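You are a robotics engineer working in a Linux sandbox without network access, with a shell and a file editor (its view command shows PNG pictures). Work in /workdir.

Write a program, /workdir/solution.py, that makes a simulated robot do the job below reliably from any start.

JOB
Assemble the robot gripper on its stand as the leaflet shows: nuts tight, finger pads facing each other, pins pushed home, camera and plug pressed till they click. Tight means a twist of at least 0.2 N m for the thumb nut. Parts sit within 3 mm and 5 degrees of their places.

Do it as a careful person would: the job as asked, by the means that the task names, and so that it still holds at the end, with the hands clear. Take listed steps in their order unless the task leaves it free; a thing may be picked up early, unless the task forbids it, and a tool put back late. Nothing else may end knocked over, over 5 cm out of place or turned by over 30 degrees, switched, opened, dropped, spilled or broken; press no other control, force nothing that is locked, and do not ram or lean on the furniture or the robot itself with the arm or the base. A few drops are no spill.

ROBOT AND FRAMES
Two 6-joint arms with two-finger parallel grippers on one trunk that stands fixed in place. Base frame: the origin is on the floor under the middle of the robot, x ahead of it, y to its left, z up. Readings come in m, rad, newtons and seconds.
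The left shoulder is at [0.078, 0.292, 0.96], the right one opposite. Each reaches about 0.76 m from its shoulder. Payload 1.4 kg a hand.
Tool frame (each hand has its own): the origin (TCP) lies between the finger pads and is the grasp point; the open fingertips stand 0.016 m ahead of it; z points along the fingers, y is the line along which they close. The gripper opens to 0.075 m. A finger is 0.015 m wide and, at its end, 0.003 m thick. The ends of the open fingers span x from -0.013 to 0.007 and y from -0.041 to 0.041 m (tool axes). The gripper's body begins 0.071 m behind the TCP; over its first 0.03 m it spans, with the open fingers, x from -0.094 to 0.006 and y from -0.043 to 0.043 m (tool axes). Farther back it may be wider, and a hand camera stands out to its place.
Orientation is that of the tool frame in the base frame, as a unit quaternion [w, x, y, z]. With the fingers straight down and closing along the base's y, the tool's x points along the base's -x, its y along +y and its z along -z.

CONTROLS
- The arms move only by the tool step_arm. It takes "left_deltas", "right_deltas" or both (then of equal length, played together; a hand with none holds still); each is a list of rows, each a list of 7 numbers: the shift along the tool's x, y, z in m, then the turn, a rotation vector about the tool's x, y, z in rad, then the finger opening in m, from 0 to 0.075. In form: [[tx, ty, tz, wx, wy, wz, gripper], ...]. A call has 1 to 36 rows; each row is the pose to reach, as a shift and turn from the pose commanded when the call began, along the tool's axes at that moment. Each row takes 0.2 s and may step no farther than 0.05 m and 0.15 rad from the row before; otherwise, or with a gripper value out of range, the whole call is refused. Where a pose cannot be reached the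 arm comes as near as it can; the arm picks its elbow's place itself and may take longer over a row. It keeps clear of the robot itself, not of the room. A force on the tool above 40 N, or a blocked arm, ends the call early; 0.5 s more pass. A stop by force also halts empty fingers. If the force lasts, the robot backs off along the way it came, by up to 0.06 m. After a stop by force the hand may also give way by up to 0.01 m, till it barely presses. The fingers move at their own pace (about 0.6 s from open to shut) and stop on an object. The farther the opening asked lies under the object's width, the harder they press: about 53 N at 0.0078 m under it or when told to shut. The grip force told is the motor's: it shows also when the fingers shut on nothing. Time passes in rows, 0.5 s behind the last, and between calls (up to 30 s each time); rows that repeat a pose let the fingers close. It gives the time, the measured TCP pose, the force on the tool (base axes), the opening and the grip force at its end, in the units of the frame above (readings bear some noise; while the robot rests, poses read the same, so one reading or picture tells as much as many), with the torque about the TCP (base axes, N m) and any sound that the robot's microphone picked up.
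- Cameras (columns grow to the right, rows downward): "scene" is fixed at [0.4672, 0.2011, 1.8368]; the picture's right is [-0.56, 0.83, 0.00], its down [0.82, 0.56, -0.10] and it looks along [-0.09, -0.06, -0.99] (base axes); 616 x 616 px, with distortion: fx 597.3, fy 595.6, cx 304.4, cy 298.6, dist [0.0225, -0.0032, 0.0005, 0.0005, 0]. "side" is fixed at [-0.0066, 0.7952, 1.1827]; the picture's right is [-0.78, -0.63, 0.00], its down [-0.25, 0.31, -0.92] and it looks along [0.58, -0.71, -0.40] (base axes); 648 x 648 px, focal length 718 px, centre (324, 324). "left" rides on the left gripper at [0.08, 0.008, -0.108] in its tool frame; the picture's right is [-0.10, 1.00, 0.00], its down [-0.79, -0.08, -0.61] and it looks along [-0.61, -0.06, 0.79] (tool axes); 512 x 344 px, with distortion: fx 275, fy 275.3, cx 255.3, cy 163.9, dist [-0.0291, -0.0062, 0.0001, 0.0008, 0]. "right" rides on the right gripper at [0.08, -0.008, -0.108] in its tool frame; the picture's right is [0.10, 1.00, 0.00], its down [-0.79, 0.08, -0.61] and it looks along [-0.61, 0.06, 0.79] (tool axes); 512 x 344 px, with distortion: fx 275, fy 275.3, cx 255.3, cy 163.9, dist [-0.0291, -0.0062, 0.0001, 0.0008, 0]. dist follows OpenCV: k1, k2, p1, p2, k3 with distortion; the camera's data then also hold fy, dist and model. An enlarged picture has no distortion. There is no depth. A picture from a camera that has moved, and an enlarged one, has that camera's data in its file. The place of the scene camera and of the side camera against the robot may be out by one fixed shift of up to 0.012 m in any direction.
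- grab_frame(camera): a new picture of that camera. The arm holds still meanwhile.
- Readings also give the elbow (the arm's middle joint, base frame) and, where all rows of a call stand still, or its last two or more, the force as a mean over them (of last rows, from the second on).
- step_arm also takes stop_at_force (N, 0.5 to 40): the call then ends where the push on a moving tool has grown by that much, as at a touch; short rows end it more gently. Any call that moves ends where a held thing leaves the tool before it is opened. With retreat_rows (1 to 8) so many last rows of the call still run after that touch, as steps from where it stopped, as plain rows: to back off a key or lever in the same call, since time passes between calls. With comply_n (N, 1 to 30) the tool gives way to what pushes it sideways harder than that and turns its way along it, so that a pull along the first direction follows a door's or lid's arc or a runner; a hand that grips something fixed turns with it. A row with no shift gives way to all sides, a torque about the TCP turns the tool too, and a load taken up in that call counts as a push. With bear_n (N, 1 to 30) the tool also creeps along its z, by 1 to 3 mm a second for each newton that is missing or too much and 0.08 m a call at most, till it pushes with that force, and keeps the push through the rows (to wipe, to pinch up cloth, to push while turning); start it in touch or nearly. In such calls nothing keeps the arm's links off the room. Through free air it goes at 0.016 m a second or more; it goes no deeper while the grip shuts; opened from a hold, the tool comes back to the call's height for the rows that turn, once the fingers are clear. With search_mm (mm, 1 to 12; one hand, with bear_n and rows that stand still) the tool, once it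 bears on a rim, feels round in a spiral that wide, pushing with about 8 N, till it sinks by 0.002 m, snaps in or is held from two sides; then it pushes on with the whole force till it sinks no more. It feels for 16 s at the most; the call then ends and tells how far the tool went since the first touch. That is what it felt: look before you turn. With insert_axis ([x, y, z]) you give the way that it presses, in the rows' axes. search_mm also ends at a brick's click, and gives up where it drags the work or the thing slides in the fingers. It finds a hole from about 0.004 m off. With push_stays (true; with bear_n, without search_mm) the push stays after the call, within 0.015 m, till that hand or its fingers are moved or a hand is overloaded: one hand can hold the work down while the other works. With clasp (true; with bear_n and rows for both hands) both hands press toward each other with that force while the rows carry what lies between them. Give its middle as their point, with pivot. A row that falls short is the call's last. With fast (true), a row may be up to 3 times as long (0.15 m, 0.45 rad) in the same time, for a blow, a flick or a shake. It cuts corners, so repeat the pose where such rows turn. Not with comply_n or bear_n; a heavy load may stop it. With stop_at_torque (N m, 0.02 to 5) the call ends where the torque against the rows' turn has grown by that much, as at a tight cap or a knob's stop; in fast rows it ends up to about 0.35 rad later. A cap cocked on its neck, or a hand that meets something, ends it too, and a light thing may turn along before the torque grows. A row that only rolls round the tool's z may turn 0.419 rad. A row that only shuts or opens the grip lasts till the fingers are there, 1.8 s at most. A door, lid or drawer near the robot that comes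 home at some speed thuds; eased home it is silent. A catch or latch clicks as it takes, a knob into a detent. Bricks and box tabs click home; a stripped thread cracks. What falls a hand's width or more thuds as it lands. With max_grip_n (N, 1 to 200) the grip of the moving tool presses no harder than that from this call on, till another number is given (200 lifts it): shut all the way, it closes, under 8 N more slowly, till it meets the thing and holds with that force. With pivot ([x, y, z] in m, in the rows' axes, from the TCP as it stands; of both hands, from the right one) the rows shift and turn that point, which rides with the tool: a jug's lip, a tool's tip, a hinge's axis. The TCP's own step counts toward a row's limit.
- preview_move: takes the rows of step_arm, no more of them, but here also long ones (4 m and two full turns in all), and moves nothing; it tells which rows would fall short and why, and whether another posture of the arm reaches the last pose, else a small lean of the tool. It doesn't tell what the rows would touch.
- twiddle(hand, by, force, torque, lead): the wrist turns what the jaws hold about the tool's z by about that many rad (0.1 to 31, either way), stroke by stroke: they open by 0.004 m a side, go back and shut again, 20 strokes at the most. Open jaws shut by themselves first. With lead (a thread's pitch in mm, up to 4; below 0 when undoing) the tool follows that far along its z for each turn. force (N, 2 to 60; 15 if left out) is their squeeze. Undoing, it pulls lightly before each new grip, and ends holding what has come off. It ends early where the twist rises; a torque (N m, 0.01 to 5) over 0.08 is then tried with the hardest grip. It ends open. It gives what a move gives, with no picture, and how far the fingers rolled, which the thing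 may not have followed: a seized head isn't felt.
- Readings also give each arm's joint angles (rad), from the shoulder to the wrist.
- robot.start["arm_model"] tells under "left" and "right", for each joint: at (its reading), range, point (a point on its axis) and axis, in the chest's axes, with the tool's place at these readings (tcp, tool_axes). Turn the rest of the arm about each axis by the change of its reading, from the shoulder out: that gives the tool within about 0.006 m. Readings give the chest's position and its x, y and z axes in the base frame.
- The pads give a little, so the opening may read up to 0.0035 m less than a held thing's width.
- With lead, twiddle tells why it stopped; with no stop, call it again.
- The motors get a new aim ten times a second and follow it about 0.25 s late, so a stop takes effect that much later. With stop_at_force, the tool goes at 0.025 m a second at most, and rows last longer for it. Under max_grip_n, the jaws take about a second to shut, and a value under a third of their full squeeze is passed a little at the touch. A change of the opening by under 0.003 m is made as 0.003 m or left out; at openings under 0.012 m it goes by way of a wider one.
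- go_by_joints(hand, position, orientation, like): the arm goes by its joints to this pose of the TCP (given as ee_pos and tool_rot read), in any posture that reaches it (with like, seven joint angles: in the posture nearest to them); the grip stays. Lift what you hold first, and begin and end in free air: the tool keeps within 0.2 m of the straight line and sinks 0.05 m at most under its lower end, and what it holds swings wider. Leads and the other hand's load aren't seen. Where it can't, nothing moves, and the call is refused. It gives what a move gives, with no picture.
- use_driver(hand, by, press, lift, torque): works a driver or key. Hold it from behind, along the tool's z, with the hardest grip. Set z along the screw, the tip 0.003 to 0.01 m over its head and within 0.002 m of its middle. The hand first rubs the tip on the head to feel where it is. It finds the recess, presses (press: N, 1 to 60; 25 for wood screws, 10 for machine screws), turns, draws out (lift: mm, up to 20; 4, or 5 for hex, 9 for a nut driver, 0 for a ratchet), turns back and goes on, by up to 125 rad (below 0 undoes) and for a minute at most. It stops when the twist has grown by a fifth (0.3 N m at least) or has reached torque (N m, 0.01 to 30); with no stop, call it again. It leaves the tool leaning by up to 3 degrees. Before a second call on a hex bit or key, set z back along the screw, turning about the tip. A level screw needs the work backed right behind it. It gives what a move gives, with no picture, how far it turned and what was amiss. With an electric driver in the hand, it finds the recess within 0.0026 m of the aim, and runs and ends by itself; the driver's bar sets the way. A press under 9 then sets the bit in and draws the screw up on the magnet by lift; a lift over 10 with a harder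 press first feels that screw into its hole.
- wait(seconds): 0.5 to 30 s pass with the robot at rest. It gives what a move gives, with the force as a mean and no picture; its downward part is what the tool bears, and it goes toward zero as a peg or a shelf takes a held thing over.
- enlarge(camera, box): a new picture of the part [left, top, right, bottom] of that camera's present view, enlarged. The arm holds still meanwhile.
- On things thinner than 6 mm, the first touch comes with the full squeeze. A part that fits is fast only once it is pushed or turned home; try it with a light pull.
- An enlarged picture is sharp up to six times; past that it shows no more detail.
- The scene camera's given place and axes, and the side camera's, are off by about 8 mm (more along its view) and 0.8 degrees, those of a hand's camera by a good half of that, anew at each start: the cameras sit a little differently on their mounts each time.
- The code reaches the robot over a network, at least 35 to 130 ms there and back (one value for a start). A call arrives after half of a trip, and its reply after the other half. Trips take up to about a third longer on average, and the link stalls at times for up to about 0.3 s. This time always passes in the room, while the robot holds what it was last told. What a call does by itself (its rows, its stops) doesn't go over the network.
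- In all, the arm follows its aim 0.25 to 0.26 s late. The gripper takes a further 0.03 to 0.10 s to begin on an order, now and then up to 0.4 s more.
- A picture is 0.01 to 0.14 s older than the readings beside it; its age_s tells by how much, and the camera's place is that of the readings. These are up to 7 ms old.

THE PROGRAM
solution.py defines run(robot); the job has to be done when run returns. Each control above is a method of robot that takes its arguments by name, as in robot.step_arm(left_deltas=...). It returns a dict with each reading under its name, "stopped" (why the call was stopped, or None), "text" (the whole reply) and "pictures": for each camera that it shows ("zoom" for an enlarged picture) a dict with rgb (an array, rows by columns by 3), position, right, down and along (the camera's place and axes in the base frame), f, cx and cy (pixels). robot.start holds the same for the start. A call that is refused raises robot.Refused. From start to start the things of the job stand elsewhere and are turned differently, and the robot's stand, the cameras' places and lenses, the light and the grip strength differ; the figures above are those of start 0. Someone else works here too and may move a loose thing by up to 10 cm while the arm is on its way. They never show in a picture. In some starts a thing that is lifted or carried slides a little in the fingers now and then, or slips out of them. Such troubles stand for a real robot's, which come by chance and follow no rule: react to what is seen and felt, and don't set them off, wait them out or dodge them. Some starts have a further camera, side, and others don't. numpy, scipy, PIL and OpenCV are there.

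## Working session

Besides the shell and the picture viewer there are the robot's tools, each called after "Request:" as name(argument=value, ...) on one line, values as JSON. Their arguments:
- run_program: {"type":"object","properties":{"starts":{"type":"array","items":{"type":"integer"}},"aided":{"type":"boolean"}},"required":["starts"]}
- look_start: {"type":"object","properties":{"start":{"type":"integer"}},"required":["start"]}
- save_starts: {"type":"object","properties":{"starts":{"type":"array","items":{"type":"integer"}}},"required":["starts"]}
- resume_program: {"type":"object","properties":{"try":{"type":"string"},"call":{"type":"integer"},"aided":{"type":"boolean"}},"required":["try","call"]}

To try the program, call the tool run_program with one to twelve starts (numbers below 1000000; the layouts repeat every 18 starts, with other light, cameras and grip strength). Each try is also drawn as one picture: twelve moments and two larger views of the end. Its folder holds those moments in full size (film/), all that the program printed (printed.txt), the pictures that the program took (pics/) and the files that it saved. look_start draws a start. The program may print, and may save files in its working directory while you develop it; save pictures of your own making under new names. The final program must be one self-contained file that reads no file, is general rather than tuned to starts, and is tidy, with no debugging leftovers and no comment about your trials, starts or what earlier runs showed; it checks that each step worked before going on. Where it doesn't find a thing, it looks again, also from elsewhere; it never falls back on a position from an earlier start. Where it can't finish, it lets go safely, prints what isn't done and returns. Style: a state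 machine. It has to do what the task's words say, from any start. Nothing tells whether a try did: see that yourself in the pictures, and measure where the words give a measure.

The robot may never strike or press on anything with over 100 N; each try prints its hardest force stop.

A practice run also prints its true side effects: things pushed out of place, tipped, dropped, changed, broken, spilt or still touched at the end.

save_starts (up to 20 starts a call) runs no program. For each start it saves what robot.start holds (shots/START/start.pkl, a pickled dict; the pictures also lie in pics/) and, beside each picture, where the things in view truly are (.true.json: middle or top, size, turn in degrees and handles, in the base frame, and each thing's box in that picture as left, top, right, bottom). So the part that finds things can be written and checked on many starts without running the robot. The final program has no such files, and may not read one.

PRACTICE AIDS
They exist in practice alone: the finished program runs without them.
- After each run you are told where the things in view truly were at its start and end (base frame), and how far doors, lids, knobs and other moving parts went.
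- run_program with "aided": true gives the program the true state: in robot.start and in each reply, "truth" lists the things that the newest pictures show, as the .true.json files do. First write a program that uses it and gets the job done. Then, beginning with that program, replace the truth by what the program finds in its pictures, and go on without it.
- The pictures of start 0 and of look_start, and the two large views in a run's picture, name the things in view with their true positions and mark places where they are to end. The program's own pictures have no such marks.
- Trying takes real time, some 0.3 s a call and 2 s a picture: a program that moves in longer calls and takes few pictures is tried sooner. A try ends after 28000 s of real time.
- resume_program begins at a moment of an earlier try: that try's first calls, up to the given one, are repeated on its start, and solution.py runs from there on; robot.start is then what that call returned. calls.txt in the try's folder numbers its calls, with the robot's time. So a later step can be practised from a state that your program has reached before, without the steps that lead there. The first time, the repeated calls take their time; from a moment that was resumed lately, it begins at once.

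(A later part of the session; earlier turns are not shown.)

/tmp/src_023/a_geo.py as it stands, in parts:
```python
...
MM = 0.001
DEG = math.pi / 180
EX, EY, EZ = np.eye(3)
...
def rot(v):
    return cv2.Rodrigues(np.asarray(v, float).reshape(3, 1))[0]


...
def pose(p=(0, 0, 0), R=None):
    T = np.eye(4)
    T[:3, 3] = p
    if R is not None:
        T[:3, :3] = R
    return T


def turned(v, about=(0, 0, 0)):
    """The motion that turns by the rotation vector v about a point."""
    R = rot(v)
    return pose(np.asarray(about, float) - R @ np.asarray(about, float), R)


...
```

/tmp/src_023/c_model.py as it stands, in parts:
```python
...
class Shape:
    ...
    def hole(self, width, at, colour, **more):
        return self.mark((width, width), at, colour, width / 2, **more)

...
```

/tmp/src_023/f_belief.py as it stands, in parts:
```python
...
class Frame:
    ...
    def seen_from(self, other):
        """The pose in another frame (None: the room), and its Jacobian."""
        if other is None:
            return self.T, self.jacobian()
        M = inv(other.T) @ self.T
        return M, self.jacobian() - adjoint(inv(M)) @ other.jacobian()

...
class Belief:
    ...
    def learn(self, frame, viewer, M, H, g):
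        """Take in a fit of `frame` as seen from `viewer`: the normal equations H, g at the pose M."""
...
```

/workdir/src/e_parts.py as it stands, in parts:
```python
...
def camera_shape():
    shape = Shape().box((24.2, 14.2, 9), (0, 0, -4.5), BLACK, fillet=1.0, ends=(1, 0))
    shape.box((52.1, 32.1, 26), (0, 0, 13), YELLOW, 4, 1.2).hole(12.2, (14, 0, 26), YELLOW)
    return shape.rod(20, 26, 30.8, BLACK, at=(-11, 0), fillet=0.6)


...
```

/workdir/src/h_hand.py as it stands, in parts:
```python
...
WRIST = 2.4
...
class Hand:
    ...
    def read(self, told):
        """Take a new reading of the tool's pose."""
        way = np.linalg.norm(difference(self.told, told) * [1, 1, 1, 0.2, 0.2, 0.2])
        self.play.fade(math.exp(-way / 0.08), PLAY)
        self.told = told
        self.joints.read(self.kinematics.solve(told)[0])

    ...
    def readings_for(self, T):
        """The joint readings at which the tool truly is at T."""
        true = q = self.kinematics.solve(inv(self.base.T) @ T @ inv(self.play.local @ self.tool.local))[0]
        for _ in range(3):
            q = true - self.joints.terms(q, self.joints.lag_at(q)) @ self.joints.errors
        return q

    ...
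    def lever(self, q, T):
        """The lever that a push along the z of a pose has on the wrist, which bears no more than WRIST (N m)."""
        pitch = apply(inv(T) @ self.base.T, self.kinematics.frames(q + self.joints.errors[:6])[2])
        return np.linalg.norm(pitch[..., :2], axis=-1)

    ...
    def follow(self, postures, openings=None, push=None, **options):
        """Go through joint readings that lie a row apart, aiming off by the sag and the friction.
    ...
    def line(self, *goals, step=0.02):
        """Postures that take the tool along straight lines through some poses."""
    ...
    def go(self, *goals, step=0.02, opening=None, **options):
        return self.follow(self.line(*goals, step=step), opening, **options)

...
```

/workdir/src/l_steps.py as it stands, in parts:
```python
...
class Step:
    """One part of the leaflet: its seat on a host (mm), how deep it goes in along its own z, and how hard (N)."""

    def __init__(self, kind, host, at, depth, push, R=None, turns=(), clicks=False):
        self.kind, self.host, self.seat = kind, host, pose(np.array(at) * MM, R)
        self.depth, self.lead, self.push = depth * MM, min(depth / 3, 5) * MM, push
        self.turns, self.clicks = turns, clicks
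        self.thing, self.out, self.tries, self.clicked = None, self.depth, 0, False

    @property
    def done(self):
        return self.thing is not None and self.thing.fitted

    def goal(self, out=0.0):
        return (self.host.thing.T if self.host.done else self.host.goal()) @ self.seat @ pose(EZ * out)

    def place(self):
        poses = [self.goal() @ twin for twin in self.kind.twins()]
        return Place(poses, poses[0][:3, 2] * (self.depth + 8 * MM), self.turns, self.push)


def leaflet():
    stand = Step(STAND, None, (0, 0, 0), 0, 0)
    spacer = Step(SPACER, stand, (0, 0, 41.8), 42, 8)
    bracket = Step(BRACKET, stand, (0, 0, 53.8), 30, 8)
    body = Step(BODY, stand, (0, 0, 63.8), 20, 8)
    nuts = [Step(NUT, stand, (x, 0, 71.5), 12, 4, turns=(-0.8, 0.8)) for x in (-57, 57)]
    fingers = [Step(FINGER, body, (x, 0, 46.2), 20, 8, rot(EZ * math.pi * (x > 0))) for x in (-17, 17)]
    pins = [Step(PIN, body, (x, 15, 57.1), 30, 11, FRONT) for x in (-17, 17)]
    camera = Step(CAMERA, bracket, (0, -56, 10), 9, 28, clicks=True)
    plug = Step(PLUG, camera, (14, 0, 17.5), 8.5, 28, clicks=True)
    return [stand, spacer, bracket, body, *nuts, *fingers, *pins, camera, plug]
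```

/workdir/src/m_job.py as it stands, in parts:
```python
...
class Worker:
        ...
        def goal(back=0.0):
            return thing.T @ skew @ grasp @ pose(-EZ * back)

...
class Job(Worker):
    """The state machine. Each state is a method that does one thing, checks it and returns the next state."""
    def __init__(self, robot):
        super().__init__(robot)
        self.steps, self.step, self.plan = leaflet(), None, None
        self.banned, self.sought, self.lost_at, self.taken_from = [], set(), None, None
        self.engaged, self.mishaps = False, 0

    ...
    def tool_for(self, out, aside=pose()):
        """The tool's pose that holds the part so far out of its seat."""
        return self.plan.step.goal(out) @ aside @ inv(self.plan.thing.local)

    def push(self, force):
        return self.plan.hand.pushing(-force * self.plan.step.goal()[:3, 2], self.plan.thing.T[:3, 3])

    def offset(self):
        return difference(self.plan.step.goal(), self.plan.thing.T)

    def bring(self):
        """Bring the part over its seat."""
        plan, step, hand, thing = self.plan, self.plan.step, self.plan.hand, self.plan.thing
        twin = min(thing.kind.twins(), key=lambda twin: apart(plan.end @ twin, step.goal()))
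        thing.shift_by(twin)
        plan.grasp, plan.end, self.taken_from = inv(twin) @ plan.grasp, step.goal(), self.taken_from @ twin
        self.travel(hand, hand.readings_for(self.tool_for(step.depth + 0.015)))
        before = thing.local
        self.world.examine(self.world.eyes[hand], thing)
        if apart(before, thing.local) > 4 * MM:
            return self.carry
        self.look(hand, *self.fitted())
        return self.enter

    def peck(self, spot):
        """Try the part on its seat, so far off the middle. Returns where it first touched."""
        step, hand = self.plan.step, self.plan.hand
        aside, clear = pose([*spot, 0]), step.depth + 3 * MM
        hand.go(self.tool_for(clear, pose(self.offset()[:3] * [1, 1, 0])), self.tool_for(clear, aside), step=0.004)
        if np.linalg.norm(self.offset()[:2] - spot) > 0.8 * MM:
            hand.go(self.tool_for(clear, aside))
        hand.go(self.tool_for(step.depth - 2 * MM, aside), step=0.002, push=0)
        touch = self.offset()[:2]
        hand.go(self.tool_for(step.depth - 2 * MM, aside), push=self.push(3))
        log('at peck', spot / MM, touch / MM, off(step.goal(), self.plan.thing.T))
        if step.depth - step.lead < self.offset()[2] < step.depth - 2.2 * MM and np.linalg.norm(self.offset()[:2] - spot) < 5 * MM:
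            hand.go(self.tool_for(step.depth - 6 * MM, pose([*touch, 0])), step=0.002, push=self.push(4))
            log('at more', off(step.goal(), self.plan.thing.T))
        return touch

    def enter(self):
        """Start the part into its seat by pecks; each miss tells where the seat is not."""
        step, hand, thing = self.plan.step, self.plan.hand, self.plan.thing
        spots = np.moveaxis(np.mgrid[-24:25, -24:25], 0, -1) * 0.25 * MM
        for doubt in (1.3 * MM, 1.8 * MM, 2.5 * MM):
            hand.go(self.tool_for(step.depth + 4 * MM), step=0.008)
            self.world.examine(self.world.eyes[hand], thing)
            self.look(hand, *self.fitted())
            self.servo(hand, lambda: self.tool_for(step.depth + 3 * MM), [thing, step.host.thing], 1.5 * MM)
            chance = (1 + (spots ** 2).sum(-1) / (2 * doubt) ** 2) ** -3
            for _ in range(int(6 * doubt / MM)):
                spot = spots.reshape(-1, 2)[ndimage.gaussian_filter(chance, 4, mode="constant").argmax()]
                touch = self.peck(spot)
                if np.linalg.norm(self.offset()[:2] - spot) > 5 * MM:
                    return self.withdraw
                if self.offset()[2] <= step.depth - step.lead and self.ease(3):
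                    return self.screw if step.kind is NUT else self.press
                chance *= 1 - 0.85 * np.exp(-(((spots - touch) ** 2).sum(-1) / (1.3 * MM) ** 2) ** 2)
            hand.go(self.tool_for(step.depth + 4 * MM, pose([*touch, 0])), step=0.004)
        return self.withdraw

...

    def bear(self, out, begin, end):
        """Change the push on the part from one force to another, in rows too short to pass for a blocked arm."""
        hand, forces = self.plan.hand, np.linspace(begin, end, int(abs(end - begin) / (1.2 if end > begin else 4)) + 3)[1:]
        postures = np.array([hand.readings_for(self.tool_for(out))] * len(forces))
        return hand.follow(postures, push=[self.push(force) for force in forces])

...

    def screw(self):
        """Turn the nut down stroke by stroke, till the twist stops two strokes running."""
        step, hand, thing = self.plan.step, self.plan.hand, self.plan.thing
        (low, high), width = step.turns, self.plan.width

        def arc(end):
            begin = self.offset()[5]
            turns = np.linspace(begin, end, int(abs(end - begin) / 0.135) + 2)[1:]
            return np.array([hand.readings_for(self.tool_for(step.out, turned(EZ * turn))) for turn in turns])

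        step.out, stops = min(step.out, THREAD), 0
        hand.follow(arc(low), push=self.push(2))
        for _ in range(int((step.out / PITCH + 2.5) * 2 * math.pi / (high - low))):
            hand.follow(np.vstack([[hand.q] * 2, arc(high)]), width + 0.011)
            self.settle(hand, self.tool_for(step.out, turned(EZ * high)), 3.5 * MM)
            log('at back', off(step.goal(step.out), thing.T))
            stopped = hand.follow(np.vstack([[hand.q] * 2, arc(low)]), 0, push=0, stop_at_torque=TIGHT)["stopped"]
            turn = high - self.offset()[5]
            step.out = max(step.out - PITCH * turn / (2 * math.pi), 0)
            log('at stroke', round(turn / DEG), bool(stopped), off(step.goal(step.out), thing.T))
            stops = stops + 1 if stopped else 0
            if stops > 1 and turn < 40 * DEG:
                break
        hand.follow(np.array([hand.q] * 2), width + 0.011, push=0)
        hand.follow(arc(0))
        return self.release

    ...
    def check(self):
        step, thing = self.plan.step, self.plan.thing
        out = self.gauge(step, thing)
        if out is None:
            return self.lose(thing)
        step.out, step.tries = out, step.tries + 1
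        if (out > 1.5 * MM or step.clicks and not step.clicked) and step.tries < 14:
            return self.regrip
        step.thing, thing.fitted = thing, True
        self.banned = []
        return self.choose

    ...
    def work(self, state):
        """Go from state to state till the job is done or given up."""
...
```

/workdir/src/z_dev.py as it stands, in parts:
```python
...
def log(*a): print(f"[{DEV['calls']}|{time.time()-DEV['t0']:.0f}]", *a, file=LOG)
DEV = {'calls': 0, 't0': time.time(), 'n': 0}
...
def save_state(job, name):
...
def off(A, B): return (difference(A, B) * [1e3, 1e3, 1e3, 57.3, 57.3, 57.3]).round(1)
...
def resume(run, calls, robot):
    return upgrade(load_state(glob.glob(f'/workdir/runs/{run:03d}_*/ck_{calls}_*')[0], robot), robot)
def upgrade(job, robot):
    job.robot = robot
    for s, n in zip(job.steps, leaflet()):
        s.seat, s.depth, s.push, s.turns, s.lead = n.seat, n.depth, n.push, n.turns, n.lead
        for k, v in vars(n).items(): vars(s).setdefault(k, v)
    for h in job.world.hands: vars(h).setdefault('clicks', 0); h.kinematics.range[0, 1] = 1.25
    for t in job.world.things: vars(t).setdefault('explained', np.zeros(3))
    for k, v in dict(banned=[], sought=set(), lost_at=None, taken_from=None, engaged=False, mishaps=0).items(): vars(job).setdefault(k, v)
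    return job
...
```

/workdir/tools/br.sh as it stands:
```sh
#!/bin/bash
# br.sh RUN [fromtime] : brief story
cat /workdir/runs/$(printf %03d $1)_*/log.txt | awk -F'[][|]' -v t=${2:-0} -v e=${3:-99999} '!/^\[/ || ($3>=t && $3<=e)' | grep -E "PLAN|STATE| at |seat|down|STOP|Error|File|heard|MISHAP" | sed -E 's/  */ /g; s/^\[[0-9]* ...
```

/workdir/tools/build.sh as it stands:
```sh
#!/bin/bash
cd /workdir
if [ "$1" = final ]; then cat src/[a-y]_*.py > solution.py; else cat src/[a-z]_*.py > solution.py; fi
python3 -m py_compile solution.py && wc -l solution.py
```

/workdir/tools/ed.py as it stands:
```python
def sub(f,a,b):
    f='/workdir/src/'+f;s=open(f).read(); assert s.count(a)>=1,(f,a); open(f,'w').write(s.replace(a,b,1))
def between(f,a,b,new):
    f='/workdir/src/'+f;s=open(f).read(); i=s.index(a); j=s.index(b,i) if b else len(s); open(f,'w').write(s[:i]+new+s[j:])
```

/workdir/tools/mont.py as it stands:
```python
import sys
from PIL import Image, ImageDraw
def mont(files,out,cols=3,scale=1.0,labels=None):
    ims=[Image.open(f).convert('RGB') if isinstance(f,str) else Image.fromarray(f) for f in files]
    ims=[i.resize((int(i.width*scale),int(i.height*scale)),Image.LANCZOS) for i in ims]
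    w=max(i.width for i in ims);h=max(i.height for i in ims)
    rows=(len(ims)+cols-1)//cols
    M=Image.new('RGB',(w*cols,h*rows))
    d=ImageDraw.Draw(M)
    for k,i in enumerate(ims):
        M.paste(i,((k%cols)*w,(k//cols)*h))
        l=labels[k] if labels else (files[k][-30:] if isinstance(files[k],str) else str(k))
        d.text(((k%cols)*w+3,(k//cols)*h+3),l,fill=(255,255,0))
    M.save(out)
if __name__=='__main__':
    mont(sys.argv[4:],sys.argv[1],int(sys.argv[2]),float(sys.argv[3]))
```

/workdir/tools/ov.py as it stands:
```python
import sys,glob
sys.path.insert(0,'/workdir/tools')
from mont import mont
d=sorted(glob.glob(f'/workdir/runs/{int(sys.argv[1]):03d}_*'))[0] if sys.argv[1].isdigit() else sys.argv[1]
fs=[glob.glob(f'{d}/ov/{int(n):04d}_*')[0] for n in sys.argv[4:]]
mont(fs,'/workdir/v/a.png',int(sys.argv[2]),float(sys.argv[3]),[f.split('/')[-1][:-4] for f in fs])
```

```bash
cd /workdir; grep -E " at |heard|STOP|Error" runs/032_start0/log.txt | sed 's/  */ /g' | cut -c1-200
```

```text
[964|49] at TRUE air [-1. -2. 12.2] read [-0.8 -0.6 11.6 -0.1 0.1 0.1] F [ 2.3 3.9 -0.2] [0.429, 0.11, 0.796] [0.015, 0.015, 0.033]
[966|51] at TRUE air [-0. -2. 13.2] read [ 0.4 0.3 12. 0.1 -0.2 -0.2] F [-1.9 -1.8 -0.2] [0.429, 0.11, 0.796] [0.015, 0.015, 0.033]
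[968|53] at TRUE air [-1. -2. 13.2] read [-0.8 0.5 13.5 0.1 0. -0.1] F [ 0.1 -0.3 -2.4] [0.429, 0.11, 0.796] [0.015, 0.015, 0.033]
[968|53] at bias [ 0.274 2.05 -0.516]
[972|60] at peck [0.274 2.05 ] [-0.983 3.109] [-0.9 2.4 7.5 0.1 0.2 -0. ]
[973|61] at TRUE peck [-1. 1. 10.2] read [-0.9 2.4 7.5 0.1 0.2 -0. ] F [-2. -4. 5.6] [0.429, 0.11, 0.796] [0.015, 0.015, 0.033]
[977|68] at peck [0.274 2.05 ] [0.389 2.7 ] [ 0.5 0.9 6. -0.4 -0.3 0.2]
[978|70] at more [ 1.8 2.6 5.2 -0.2 -0.3 -0.1]
[979|71] at TRUE peck [1. 1. 7.2] read [ 1.8 2.6 5.2 -0.2 -0.3 -0.1] F [0.6 5.8 6.4] [0.429, 0.11, 0.796] [0.015, 0.015, 0.033]
[983|79] at peck [0.274 2.05 ] [1.735 2.382] [ 0.9 1.4 7.4 -0.2 0.1 0.2]
[984|80] at TRUE peck [2. 0. 8.2] read [ 0.9 1.4 7.4 -0.2 0.1 0.2] F [2.6 4.5 1.8] [0.429, 0.11, 0.796] [0.015, 0.015, 0.033]
[988|87] at peck [0.274 2.05 ] [-2.519 1.779] [-1.3 2.9 8.7 -0. 0.5 -0.1]
[989|88] at TRUE peck [-1. 1. 10.2] read [-1.3 2.9 8.7 -0. 0.5 -0.1] F [2.4 5. 2.1] [0.429, 0.11, 0.796] [0.015, 0.015, 0.033]
[992|93] at peck [0.274 2.05 ] [1.008 2.044] [ 0.6 1. 6.6 -0.4 -0.2 0. ]
[993|94] at TRUE peck [1. 0. 8.2] read [ 0.6 1. 6.6 -0.4 -0.2 0. ] F [0. 1.1 4.7] [0.429, 0.11, 0.796] [0.015, 0.015, 0.033]
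[995|97] at TRUE 0.7 [1. 1. 8.2] read [ 1. 2.5 6.8 0.4 -0.3 0.2] F [-1. -3.4 1.2] [0.429, 0.11, 0.796] [0.015, 0.015, 0.033]
[997|100] at TRUE 3 [1. 1. 7.2] read [0.9 1.9 5.8 0.1 0.1 0.1] F [-0.4 -1.2 4.4] [0.429, 0.11, 0.796] [0.015, 0.015, 0.033]
[999|104] at TRUE 5 [1. 1. 7.2] read [ 0.4 0.5 4.6 -0.5 -0.1 0. ] F [-1.1 -3.6 5.3] [0.429, 0.11, 0.796] [0.015, 0.015, 0.033]
[1001|108] at TRUE 7 [1. 1. 7.2] read [ 0.9 1.1 3.7 0.1 -0.4 0.1] F [0.8 0.7 8. ] [0.429, 0.11, 0.796] [0.015, 0.015, 0.033]
[1003|111] at TRUE 9 [2. 1. 5.2] read [ 1. -0.2 1.5 -0.6 -0.1 0.1] F [ 0.1 -2.1 8.1] [0.429, 0.109, 0.796] [0.015, 0.015, 0.033]
[1005|115] at TRUE 12 [2. 1. 4.2] read [ 1.4 -0.9 -0.2 -0.9 -0.5 0.2] F [-0.8 -3.9 11.2] [0.429, 0.109, 0.796] [0.015, 0.015, 0.033]
[1007|119] at TRUE 14 [3. 1. 4.2] read [ 1.8 -1. -0.8 -0.8 -0.3 0.3] F [ 0.4 0.8 12.3] [0.429, 0.109, 0.796] [0.015, 0.015, 0.033]
[1008|122] mv r 4 [15.8 -4.7 5.1 1. 2. -1.7 0. ] F [-0.7, -3.4, 13.5] M [0.03, -0.35, -0.06] o 13.4 52.9 heard: snap
[1009|123] at TRUE 16 [2. 0. 0.2] read [ 2.8 -2.1 -5.7 -1.3 -0.4 -0. ] F [-0.7 -3.4 13.5] [0.429, 0.109, 0.796] [0.015, 0.015, 0.033]
[1011|127] at TRUE end [2. 1. 1.2] read [ 1.4 2.1 1. 0.1 -0.3 0. ] F [-2. -5.5 -0.8] [0.429, 0.109, 0.797] [0.015, 0.015, 0.033]
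```

```bash
cd /workdir; grep -E "fit#.*(left|right) camera" runs/030_start0/log.txt | cut -c1-90 | sed 's/  */ /g' | awk '{print $2,$3,$6,$10,$13}' | tr '\n' ';'
```

```text
fit#150 left 0.64 308 z3.3;fit#151 left 0.66 285 z3.7;fit#152 left 0.66 279 z3.3;fit#153 left 0.65 277 z3.3;fit#154 left 0.66 275 z3.4;fit#155 left 0.74 253 z2.3;fit#156 left 0.71 253 z2.3;fit#158 left 0.71 253 z2.3;fit#159 left 0.73 253 z3.3;fit#160 left 0.85 297 z1.4;fit#166 left 0.71 316 z3.3;fit#167 left 0.71 300 z3.6;fit#168 left 0.70 292 z3.1;fit#169 left 0.68 292 z3.1;fit#170 left 0.68 292 z3.1;fit#171 left 0.64 231 z2.3;fit#172 left 0.48 241 z2.3;fit#183 left 0.50 241 z2.3;fit#194 left 0.51 241 z2.3;fit#196 left 0.56 242 z3.1;fit#208 left 0.54 288 z2.5;fit#220 right 0.53 237 z5.8;fit#240 right 0.51 150 z3.1;fit#249 right 0.41 142 z2.8;fit#257 right 0.40 142 z2.8;fit#259 right 0.16 141 z2.9;fit#260 right 0.59 125 z3.8;fit#270 right 0.48 279 z3.6;fit#282 right 0.65 272 z3.6;
```

```bash
cd /workdir; python3 tools/ov.py 30 3 0.85 151 154 167 220 270 282
```

```text
(no output)
```

View /workdir/v/a.png

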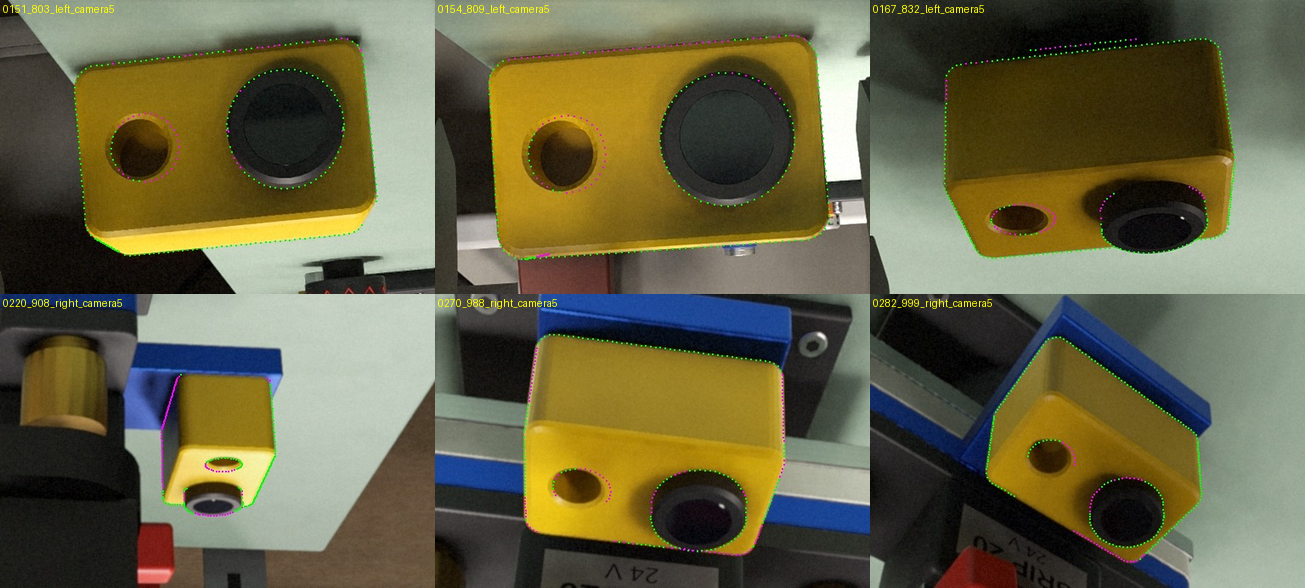

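```bash
cd /workdir; cat > /tmp/e.py <<'E'
exec(open('/workdir/tools/ed.py').read())
sub('e_parts.py','hole(12.2, (14, 0, 26)','hole(12.2, (15, 0, 26)')
sub('l_steps.py','(14, 0, 17.5), 8.5, 28','(15, 0, 17.3), 9.6, 24')
between('m_job.py','    def peck(self, spot):','    def enter(self):','''    def peck(self, spot):
        """Try the part on its seat, so far off the middle, and harder if it may be going in. Returns where it touched."""
        step, hand = self.plan.step, self.plan.hand
        aside, clear = pose([*spot, 0]), step.depth + 3 * MM
        hand.go(self.tool_for(clear, pose(self.offset()[:3] * [1, 1, 0])), self.tool_for(clear, aside), step=0.004)
        if np.linalg.norm(self.offset()[:2] - spot) > 0.8 * MM:
            hand.go(self.tool_for(clear, aside))
        hand.go(self.tool_for(step.depth - 2 * MM, aside), step=0.002, push=0)
        touch, self.pushed = self.offset()[:2], 3
        hand.go(self.tool_for(step.depth - 2 * MM, aside), push=self.push(self.pushed))
        log('at peck', spot / MM, touch / MM, off(step.goal(), self.plan.thing.T))
        if 2.2 * MM < step.depth - self.offset()[2] < 6 * MM and np.linalg.norm(self.offset()[:2] - spot) < 5 * MM:
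            self.bear(step.depth - 6 * MM, max(4, 0.4 * step.push), pose([*touch, 0]))
            log('at more', off(step.goal(), self.plan.thing.T))
        return touch

''')
sub('m_job.py','''                if np.linalg.norm(self.offset()[:2] - spot) > 5 * MM:
                    return self.withdraw
                if self.offset()[2] <= step.depth - step.lead and self.ease(3):
''','''                if np.linalg.norm(self.offset()[:2] - spot) > (4 + 0.4 * self.pushed) * MM:
                    return self.withdraw
                if (self.pushed > 3 or self.offset()[2] <= step.depth - step.lead) and self.ease():
''')
between('m_job.py','    def bear(self, out, begin, end):','    def screw(self):','''    def bear(self, out, force, aside=pose()):
        """Change the push on the part, in rows too short to pass for a blocked arm, and no more than the wrist bears."""
        hand, begin = self.plan.hand, self.pushed
        force = min(force, WRIST / hand.lever(hand.q, self.plan.step.goal()))
        forces = np.linspace(begin, force, int(abs(force - begin) / (1.2 if force > begin else 4)) + 3)[1:]
        postures = np.array([hand.readings_for(self.tool_for(out, aside))] * len(forces))
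        self.pushed = 0 if hand.follow(postures, push=[self.push(each) for each in forces])["stopped"] else force

    def ease(self):
        """Take the push off again and tell whether the part is in its seat. If so, it shows where the seat is."""
        step, thing = self.plan.step, self.plan.thing
        self.bear(float(np.clip(self.offset()[2], 0, step.depth - step.lead - MM)), 0.7)
        log('at ease', off(step.goal(), thing.T))
        self.engaged = self.offset()[2] <= step.depth - step.lead
        if self.engaged:
            M = pose(self.offset()[:3] * [-1, -1, 0] @ step.seat[:3, :3].T) @ thing.seen_from(step.host.thing)[0]
            self.world.belief.learn(thing, step.host.thing, M, np.diag([1, 1, 0, 0, 0, 0]) / MM ** 2, np.zeros(6))
        return self.engaged

    def press(self):
        """Push the part home, harder and with a little rocking if it sticks."""
        step, hand, thing = self.plan.step, self.plan.hand, self.plan.thing
        clicks, self.pushed = hand.clicks, 1
        hand.go(self.tool_for(0), step=0.004, push=self.push(self.pushed))
        log('at', off(step.goal(), thing.T))
        for share in (1, 1.15, 1.3):
            if share > 1:
                rocking = [turned(rot(EZ * k * math.pi / 3) @ EX * 1.5 * DEG, EZ * step.depth / 2) for k in range(12)]
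                self.bear(0, 5)
                hand.go(*[self.tool_for(0, aside) for aside in rocking], push=self.push(self.pushed))
            for force in np.linspace(self.pushed, share * step.push, 2 + step.push // 6)[1:]:
                self.bear(0, force)
                log('at', round(self.pushed), off(step.goal(), thing.T))
                step.clicked |= hand.clicks > clicks
                weak = self.pushed < force
                if weak or step.clicked or np.linalg.norm(hand.force) > 32:
                    break
            if not self.ease():
                return self.withdraw
            if step.clicked or (weak if step.clicks else self.offset()[2] < 2 * MM):
                break
        return self.release

''')
sub('m_job.py','self.engaged, self.mishaps = False, 0','self.engaged, self.pushed, self.mishaps = False, 0, 0')
E
python3 /tmp/e.py; grep -n "clicks" src/*.py | cut -c1-170
```

```text
src/h_hand.py:97:        self.reply, self.asked, self.held, self.moves, self.clicks = robot.start, OPEN, None, 0, 0
src/h_hand.py:123:        self.clicks += "snap" in reply["text"] or "click" in reply["text"]
src/l_steps.py:11:    def __init__(self, kind, host, at, depth, push, R=None, turns=(), clicks=False):
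src/l_steps.py:14:        self.turns, self.clicks = turns, clicks
src/l_steps.py:37:    camera = Step(CAMERA, bracket, (0, -56, 10), 9, 28, clicks=True)
src/l_steps.py:38:    plug = Step(PLUG, camera, (15, 0, 17.3), 9.6, 24, clicks=True)
src/m_job.py:482:        clicks, self.pushed = hand.clicks, 1
src/m_job.py:493:                step.clicked |= hand.clicks > clicks
src/m_job.py:499:            if step.clicked or (weak if step.clicks else self.offset()[2] < 2 * MM):
src/m_job.py:558:        if (out > 1.5 * MM or step.clicks and not step.clicked) and step.tries < 14:
src/z_dev.py:101:    for h in job.world.hands: vars(h).setdefault('clicks', 0); h.kinematics.range[0, 1] = 1.25
```

```bash
cd /workdir; cat > /tmp/e.py <<'E'
exec(open('/workdir/tools/ed.py').read())
sub('h_hand.py','''        self.clicks += "snap" in reply["text"] or "click" in reply["text"]
''','''        heard = " ".join(line for line in reply["text"].splitlines() if line.startswith("heard"))
        self.clicks += heard.count("snap") + heard.count("click") - heard.count("pop")
''')
sub('l_steps.py','''    """One part of the leaflet: its seat on a host (mm), how deep it goes in along its own z, and how hard (N)."""
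''','''    """One part of the leaflet: its seat on a host (mm), how deep it goes in along its own z, and how hard (N).

    `turns` are the ends of a stroke that screws it on; `clicks` counts the joints that have clicked once it is in.
    """
''')
sub('l_steps.py','clicks=False','clicks=0')
sub('l_steps.py','self.thing, self.out, self.tries, self.clicked = None, self.depth, 0, False','self.thing, self.out, self.tries = None, self.depth, 0')
sub('l_steps.py','28, clicks=True','28, clicks=1')
sub('l_steps.py','24, clicks=True','24, clicks=2')
sub('m_job.py','clicks, self.pushed = hand.clicks, 1','self.pushed = 1')
sub('m_job.py','''                step.clicked |= hand.clicks > clicks
''','')
sub('m_job.py','if weak or step.clicked or','if weak or self.clicked() or')
sub('m_job.py','if step.clicked or (weak','if self.clicked() or (weak')
sub('m_job.py','''    def bring(self):''','''    def clicked(self):
        return 0 < self.plan.step.clicks <= sum(hand.clicks for hand in self.world.hands)

    def bring(self):''')
sub('m_job.py','''        step.out, step.tries = out, step.tries + 1
        if (out > 1.5 * MM or step.clicks and not step.clicked) and step.tries < 14:
            return self.regrip
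        step.thing, thing.fitted = thing, True
        self.banned = []
''','''        step.out, step.tries = out, step.tries + (2 if out > 1.5 * MM else 3)
        if (out > 1.5 * MM or step.clicks and not self.clicked()) and step.tries < 14:
            return self.regrip
        step.thing, thing.fitted, self.banned = thing, True, []
        self.world.hands[0].clicks, self.world.hands[1].clicks = step.clicks, 0
''')
sub('z_dev.py','s.seat, s.depth, s.push, s.turns, s.lead = n.seat, n.depth, n.push, n.turns, n.lead','s.seat, s.depth, s.push, s.turns, s.lead, s.clicks = n.seat, n.depth, n.push, n.turns, n.lead, n.clicks')
E
python3 /tmp/e.py; tools/build.sh; cat > exp.py <<'E'
job=resume(30,913,robot);w=job.world
DEV['rec']=1
DEV['until']=lambda j,s: j.mishaps>2 or s.__name__ in('put_back','find') or DEV['calls']>1200
job.work(job.choose)
save_state(job,'end')
E
```

```text
2711 solution.py
```

Request:
resume_program(try="030_start0", call=913)

```text
start 0: the program ran to its end; ended at 1032 s after 75 calls; force stops 0; side effects: none; picture: runs/033_start0/film.png
truly, at the start (base frame, m): spacer plate middle [0.4, 0.417, 0.726], turned -7.0 degrees; camera bracket middle [0.389, -0.04, 0.725], turned 3.0 degrees; gripper body middle [0.431, 0.262, 0.753], turned -99.0 degrees; padded finger middle [0.411, 0.126, 0.754], turned 141.0 degrees; lock pin middle [0.564, -0.01, 0.727], turned -71.0 degrees; padded finger middle [0.692, 0.403, 0.754], turned 162.0 degrees; lock pin middle [0.562, -0.069, 0.727], turned -103.0 degrees; thumb nut middle [0.362, 0.255, 0.733], turned -11.0 degrees; thumb nut middle [0.557, -0.13, 0.733], turned 170.0 degrees; wrist camera middle [0.551, 0.172, 0.736], turned -168.0 degrees; link plug middle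 [0.507, -0.204, 0.727], turned 125.0 degrees; stem middle [0.38, -0.335, 0.744], turned -90.0 degrees; pop shield middle [0.5, -0.309, 0.812], turned -90.0 degrees; cast foot middle [0.459, -0.44, 0.735], turned -90.0 degrees; shock cradle middle [0.39, -0.255, 0.74], turned -90.0 degrees; microphone body middle [0.385, -0.645, 0.755], turned -90.0 degrees
truly, at the end (base frame, m): spacer plate middle [0.485, 0.11, 0.768], turned 90.0 degrees; camera bracket middle [0.458, 0.11, 0.779], turned -90.0 degrees; gripper body middle [0.485, 0.11, 0.817], turned -90.0 degrees; padded finger middle [0.485, 0.125, 0.864], turned -90.0 degrees; lock pin middle [0.473, 0.127, 0.84], turned -90.0 degrees; padded finger middle [0.485, 0.094, 0.864], turned 90.0 degrees; lock pin middle [0.473, 0.093, 0.84], turned -90.0 degrees; thumb nut middle [0.485, 0.167, 0.805], turned -123.0 degrees; thumb nut middle [0.485, 0.053, 0.805], turned -134.0 degrees; wrist camera middle [0.429, 0.11, 0.796], turned -90.0 degrees; link plug middle [0.429, 0.095, 0.819], turned 168.0 degrees; stem middle [0.38, -0.335, 0.744], turned -90.0 degrees; shock cradle middle [0.39, -0.255, 0.74], turned -90.0 degrees; pop shield middle [0.5, -0.309, 0.812], turned -90.0 degrees; cast foot middle [0.459, -0.44, 0.735], turned -90.0 degrees; microphone body middle [0.385, -0.645, 0.755], turned -90.0 degrees
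```

```bash
cd /workdir; tools/br.sh 33 | cut -c1-3000
```

```text
0 choose; PLAN link plug right 18.4 True take [0.28 -0.42 -0.86] leave [0.83 -0.23 -0.5] [0.42 0.09 0.80]; 3 take; carry; bring; 30 enter; peck [0. 0.] [0.16 1.10] [-0.1 0.1 7.1 0.1 0. -0.]; more [0.3 -1.2 0.5 -0.7 -0.4 0.3]; ease [0.5 1.7 4.6 0.9 -0.2 -0.3]; press; [0.8 1.3 3.8 0.6 -0.2 -0.3]; 6 [0.3 0.5 2.1 0.1 -0.4 0.1]; 10 [0.8 -0.4 0.2 -0. -0.4 0.1]; mv heard: snap; 15 [1.2 -3. -5.6 -0.7 -0.3 0.2]; ease [0.1 1.3 1.1 0.4 0.1 0.]; release; 72 check; seat [0.1 -0. 0.9 -0. -0.1 -0.] 0.18; 
76 choose; finish; 
```

```bash
cd /workdir; python3 - <<'E'
exec(open('/workdir/tools/ed.py').read())
sub('l_steps.py','(15, 0, 17.3), 9.6, 24','(15, 0, 18), 9.2, 24')
E
tools/build.sh; cat > exp.py <<'E'
job=Job(robot)
DEV['until']=lambda j,s: j.mishaps>8 or DEV['calls']>2200 or time.time()-DEV['t0']>3600
job.work(job.find_stand)
save_state(job,'end')
E
df -h /workdir | tail -1; du -sh runs; (setsid nohup bash -c 'for i in $(seq 400); do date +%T; ps -eo rss,pcpu,cmd --sort=-rss | head -6 | cut -c1-90; sleep 30; done' > /tmp/mon.txt 2>&1 &)
```

```text
2711 solution.py
/dev/vda        252G  6.1G   76G   8% /
4.2G	runs
```

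Request:
run_program(starts=[1,2,3,4])

```text
start 1: the program ran to its end; ended at 1140 s after 1131 calls; force stops 0; side effects: none; picture: runs/034_start1/film.png
truly, at the start (base frame, m): spacer plate middle [0.349, 0.205, 0.726], turned -87.0 degrees; camera bracket middle [0.384, -0.134, 0.725], turned -98.0 degrees; gripper body middle [0.456, 0.187, 0.753], turned -95.0 degrees; padded finger middle [0.585, 0.045, 0.754], turned 5.0 degrees; lock pin middle [0.487, -0.128, 0.727], turned -64.0 degrees; padded finger middle [0.359, 0.312, 0.754], turned -7.0 degrees; lock pin middle [0.504, -0.192, 0.727], turned -84.0 degrees; thumb nut middle [0.571, -0.007, 0.733], turned 68.0 degrees; thumb nut middle [0.354, -0.297, 0.733], turned 174.0 degrees; wrist camera middle [0.536, 0.078, 0.738], turned -70.0 degrees; link plug middle [0.575, -0.324, 0.727], turned 130.0 degrees; stem middle [0.38, -0.435, 0.744], turned -90.0 degrees; shock cradle middle [0.39, -0.355, 0.74], turned -90.0 degrees; pop shield middle [0.5, -0.409, 0.812], turned -90.0 degrees; cast foot middle [0.458, -0.54, 0.735], turned -90.0 degrees; microphone body middle [0.385, -0.745, 0.755], turned -90.0 degrees
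truly, at the end (base frame, m): spacer plate middle [0.485, 0.01, 0.768], turned -90.0 degrees; camera bracket middle [0.458, 0.01, 0.779], turned -90.0 degrees; gripper body middle [0.485, 0.01, 0.817], turned -90.0 degrees; padded finger middle [0.485, -0.005, 0.864], turned 90.0 degrees; lock pin middle [0.474, 0.027, 0.84], turned -90.0 degrees; padded finger middle [0.485, 0.025, 0.864], turned -90.0 degrees; lock pin middle [0.474, -0.007, 0.84], turned -90.0 degrees; thumb nut middle [0.485, -0.047, 0.805], turned 4.0 degrees; thumb nut middle [0.485, 0.067, 0.805], turned 158.0 degrees; wrist camera middle [0.429, 0.01, 0.795], turned -90.0 degrees; link plug middle [0.429, -0.005, 0.818], turned 151.0 degrees; stem middle [0.38, -0.435, 0.744], turned -90.0 degrees; shock cradle middle [0.39, -0.355, 0.74], turned -90.0 degrees; water bottle middle [0.48, 0.6, 0.95], turned -90.0 degrees; pop shield middle [0.5, -0.409, 0.812], turned -90.0 degrees; cast foot middle [0.458, -0.54, 0.735], turned -90.0 degrees

start 2: the program ran to its end; ended at 802 s after 754 calls; force stops 0; side effects: none; picture: runs/034_start2/film.png
truly, at the start (base frame, m): spacer plate middle [0.364, 0.095, 0.726], turned 73.0 degrees; camera bracket middle [0.386, -0.244, 0.725], turned -86.0 degrees; gripper body middle [0.457, 0.095, 0.753], turned -85.0 degrees; padded finger middle [0.556, -0.079, 0.754], turned 114.0 degrees; lock pin middle [0.492, -0.224, 0.727], turned -93.0 degrees; padded finger middle [0.404, 0.221, 0.754], turned 11.0 degrees; lock pin middle [0.518, -0.277, 0.727], turned -71.0 degrees; thumb nut middle [0.348, -0.073, 0.733], turned 34.0 degrees; thumb nut middle [0.366, -0.139, 0.733], turned 160.0 degrees; wrist camera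 middle [0.41, -0.045, 0.736], turned -174.0 degrees; link plug middle [0.41, -0.389, 0.727], turned -44.0 degrees; shock cradle middle [0.39, -0.455, 0.74], turned -90.0 degrees; pop shield middle [0.5, -0.509, 0.812], turned -90.0 degrees; battery middle [0.5, -0.443, 0.749], turned -90.0 degrees; stem middle [0.38, -0.535, 0.744], turned -90.0 degrees; leaflet middle [0.658, -0.198, 0.867], turned -91.0 degrees
truly, at the end (base frame, m): spacer plate middle [0.485, -0.09, 0.768], turned 90.0 degrees; camera bracket middle [0.458, -0.09, 0.779], turned -90.0 degrees; gripper body middle [0.485, -0.09, 0.817], turned -90.0 degrees; padded finger middle [0.556, -0.079, 0.754], turned 114.0 degrees; lock pin middle [0.492, -0.224, 0.727], turned -93.0 degrees; padded finger middle [0.404, 0.221, 0.754], turned 11.0 degrees; lock pin middle [0.518, -0.277, 0.727], turned -71.0 degrees; thumb nut middle [0.485, -0.147, 0.805], turned 50.0 degrees; thumb nut middle [0.485, -0.033, 0.806], turned -86.0 degrees; wrist camera middle [0.347, 0.218, 0.736], turned -30.0 degrees; link plug middle [0.41, -0.389, 0.727], turned -44.0 degrees; water bottle middle [0.48, 0.5, 0.95], turned -90.0 degrees; shock cradle middle [0.39, -0.455, 0.74], turned -90.0 degrees; stem middle [0.38, -0.535, 0.744], turned -90.0 degrees; pop shield middle [0.5, -0.509, 0.812], turned -90.0 degrees; battery middle [0.5, -0.443, 0.749], turned -90.0 degrees
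Not done: the thumb nut is not fitted.
Not done: the padded finger is not fitted.
Not done: the padded finger is not fitted.
Not done: the lock pin is not fitted.
Not done: the lock pin is not fitted.
Not done: the wrist camera is not fitted.
Not done: the link plug is not fitted.

start 3: the program ran to its end; ended at 1138 s after 1049 calls; force stops 0; side effects: none; picture: runs/034_start3/film.png
truly, at the start (base frame, m): spacer plate middle [0.408, 0.185, 0.726], turned -85.0 degrees; camera bracket middle [0.443, -0.254, 0.725], turned 58.0 degrees; gripper body middle [0.507, 0.2, 0.753], turned 68.0 degrees; padded finger middle [0.532, 0.092, 0.754], turned 54.0 degrees; lock pin middle [0.59, -0.187, 0.727], turned -93.0 degrees; padded finger middle [0.71, 0.271, 0.754], turned -116.0 degrees; lock pin middle [0.567, -0.235, 0.727], turned -76.0 degrees; thumb nut middle [0.607, -0.108, 0.733], turned 84.0 degrees; thumb nut middle [0.486, -0.139, 0.733], turned 4.0 degrees; wrist camera middle [0.428, 0.017, 0.736], turned -177.0 degrees; link plug middle [0.468, 0.074, 0.727], turned 126.0 degrees; water bottle middle [0.53, 0.55, 0.95], turned -90.0 degrees; shock cradle middle [0.44, -0.405, 0.74], turned -90.0 degrees; calculator middle [0.53, 0.75, 0.858], turned -100.0 degrees; battery middle [0.55, -0.393, 0.749], turned -90.0 degrees; pop shield middle [0.55, -0.459, 0.812], turned -90.0 degrees
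truly, at the end (base frame, m): spacer plate middle [0.535, -0.04, 0.768], turned -90.0 degrees; camera bracket middle [0.508, -0.04, 0.779], turned -90.0 degrees; gripper body middle [0.535, -0.04, 0.817], turned 90.0 degrees; padded finger middle [0.535, -0.056, 0.864], turned 90.0 degrees; lock pin middle [0.524, -0.057, 0.84], turned -90.0 degrees; padded finger middle [0.535, -0.024, 0.864], turned -90.0 degrees; lock pin middle [0.524, -0.023, 0.84], turned -90.0 degrees; thumb nut middle [0.535, 0.017, 0.805], turned -157.0 degrees; thumb nut middle [0.535, -0.097, 0.805], turned 31.0 degrees; wrist camera middle [0.479, -0.04, 0.795], turned -90.0 degrees; link plug middle [0.479, -0.055, 0.818], turned -152.0 degrees; stem middle [0.43, -0.485, 0.744], turned -90.0 degrees; shock cradle middle [0.44, -0.405, 0.74], turned -90.0 degrees; pop shield middle [0.55, -0.459, 0.812], turned -90.0 degrees

start 4: the program ran to its end; ended at 1247 s after 1665 calls; force stops 0; side effects: none; picture: runs/034_start4/film.png
truly, at the start (base frame, m): spacer plate middle [0.36, 0.291, 0.726], turned -82.0 degrees; camera bracket middle [0.396, -0.036, 0.725], turned 177.0 degrees; gripper body middle [0.45, 0.307, 0.753], turned -88.0 degrees; padded finger middle [0.566, 0.274, 0.754], turned -41.0 degrees; lock pin middle [0.533, -0.021, 0.727], turned -105.0 degrees; padded finger middle [0.5, 0.321, 0.754], turned 83.0 degrees; lock pin middle [0.532, -0.077, 0.727], turned -96.0 degrees; thumb nut middle [0.474, 0.417, 0.733], turned 119.0 degrees; thumb nut middle [0.386, 0.12, 0.733], turned -118.0 degrees; wrist camera middle [0.536, 0.169, 0.736], turned 127.0 degrees; link plug middle [0.546, 0.025, 0.727], turned 1.0 degrees; shock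 cradle middle [0.39, -0.255, 0.74], turned -90.0 degrees; pop shield middle [0.5, -0.309, 0.812], turned -90.0 degrees; water bottle middle [0.48, 0.7, 0.95], turned -90.0 degrees; battery middle [0.5, -0.243, 0.749], turned -90.0 degrees; stem middle [0.38, -0.335, 0.744], turned -90.0 degrees
truly, at the end (base frame, m): spacer plate middle [0.485, 0.11, 0.768], turned -90.0 degrees; camera bracket middle [0.458, 0.11, 0.779], turned -90.0 degrees; gripper body middle [0.485, 0.11, 0.817], turned -90.0 degrees; padded finger middle [0.566, 0.274, 0.754], turned -41.0 degrees; lock pin middle [0.533, -0.021, 0.727], turned -105.0 degrees; padded finger middle [0.5, 0.321, 0.754], turned 83.0 degrees; lock pin middle [0.532, -0.077, 0.727], turned -96.0 degrees; thumb nut middle [0.485, 0.167, 0.809], turned -15.0 degrees; thumb nut middle [0.485, 0.053, 0.805], turned -148.0 degrees; wrist camera middle [0.342, 0.044, 0.736], turned -1.0 degrees; link plug middle [0.346, 0.099, 0.727], turned -2.0 degrees; stem middle [0.38, -0.335, 0.744], turned -90.0 degrees; shock cradle middle [0.39, -0.255, 0.74], turned -90.0 degrees; pop shield middle [0.5, -0.309, 0.812], turned -90.0 degrees; cast foot middle [0.458, -0.44, 0.735], turned -90.0 degrees; microphone body middle [0.385, -0.645, 0.755], turned -90.0 degrees
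Not done: the thumb nut is not fitted.
Not done: the padded finger is not fitted.
Not done: the padded finger is not fitted.
Not done: the lock pin is not fitted.
Not done: the lock pin is not fitted.
Not done: the wrist camera is not fitted.
Not done: the link plug is not fitted.
```

```bash
cd /workdir; sed -n 1,400p /tmp/mon.txt | awk 'NR%70<8' | head -40; for n in 1 2 3 4; do tail -1 runs/034_start$n/log.txt | cut -c1-50; done; du -sh runs/034*; ls -la --time-style=full-iso runs/034_start*/solution.py runs/034_start*/film.png | cut -c30-
```

```text
bash: line 200: setsid: command not found
[1131|1358]    mv r 25 [ -27.5 -495.2 -109.7   11.
[754|969]    mv r 12 [ 199.   -40.6 -332.5    6.  
[1049|1417]    mv l 25 [ 412.1  237.8 -277.   -30.
[1665|1622]    mv l 26 [ 417.4   63.8 -368.1  -47.
531M	runs/034_start1
429M	runs/034_start2
453M	runs/034_start3
637M	runs/034_start4
237 1970-01-01 00:00:00.000000000 +0000 runs/034_start1/film.png
397 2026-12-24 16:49:49.459382260 +0000 runs/034_start1/solution.py
567 1970-01-01 00:00:00.000000000 +0000 runs/034_start2/film.png
397 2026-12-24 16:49:48.605164519 +0000 runs/034_start2/solution.py
197 1970-01-01 00:00:00.000000000 +0000 runs/034_start3/film.png
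397 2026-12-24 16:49:49.839376272 +0000 runs/034_start3/solution.py
842 1970-01-01 00:00:00.000000000 +0000 runs/034_start4/film.png
397 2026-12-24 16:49:48.100798719 +0000 runs/034_start4/solution.py
```

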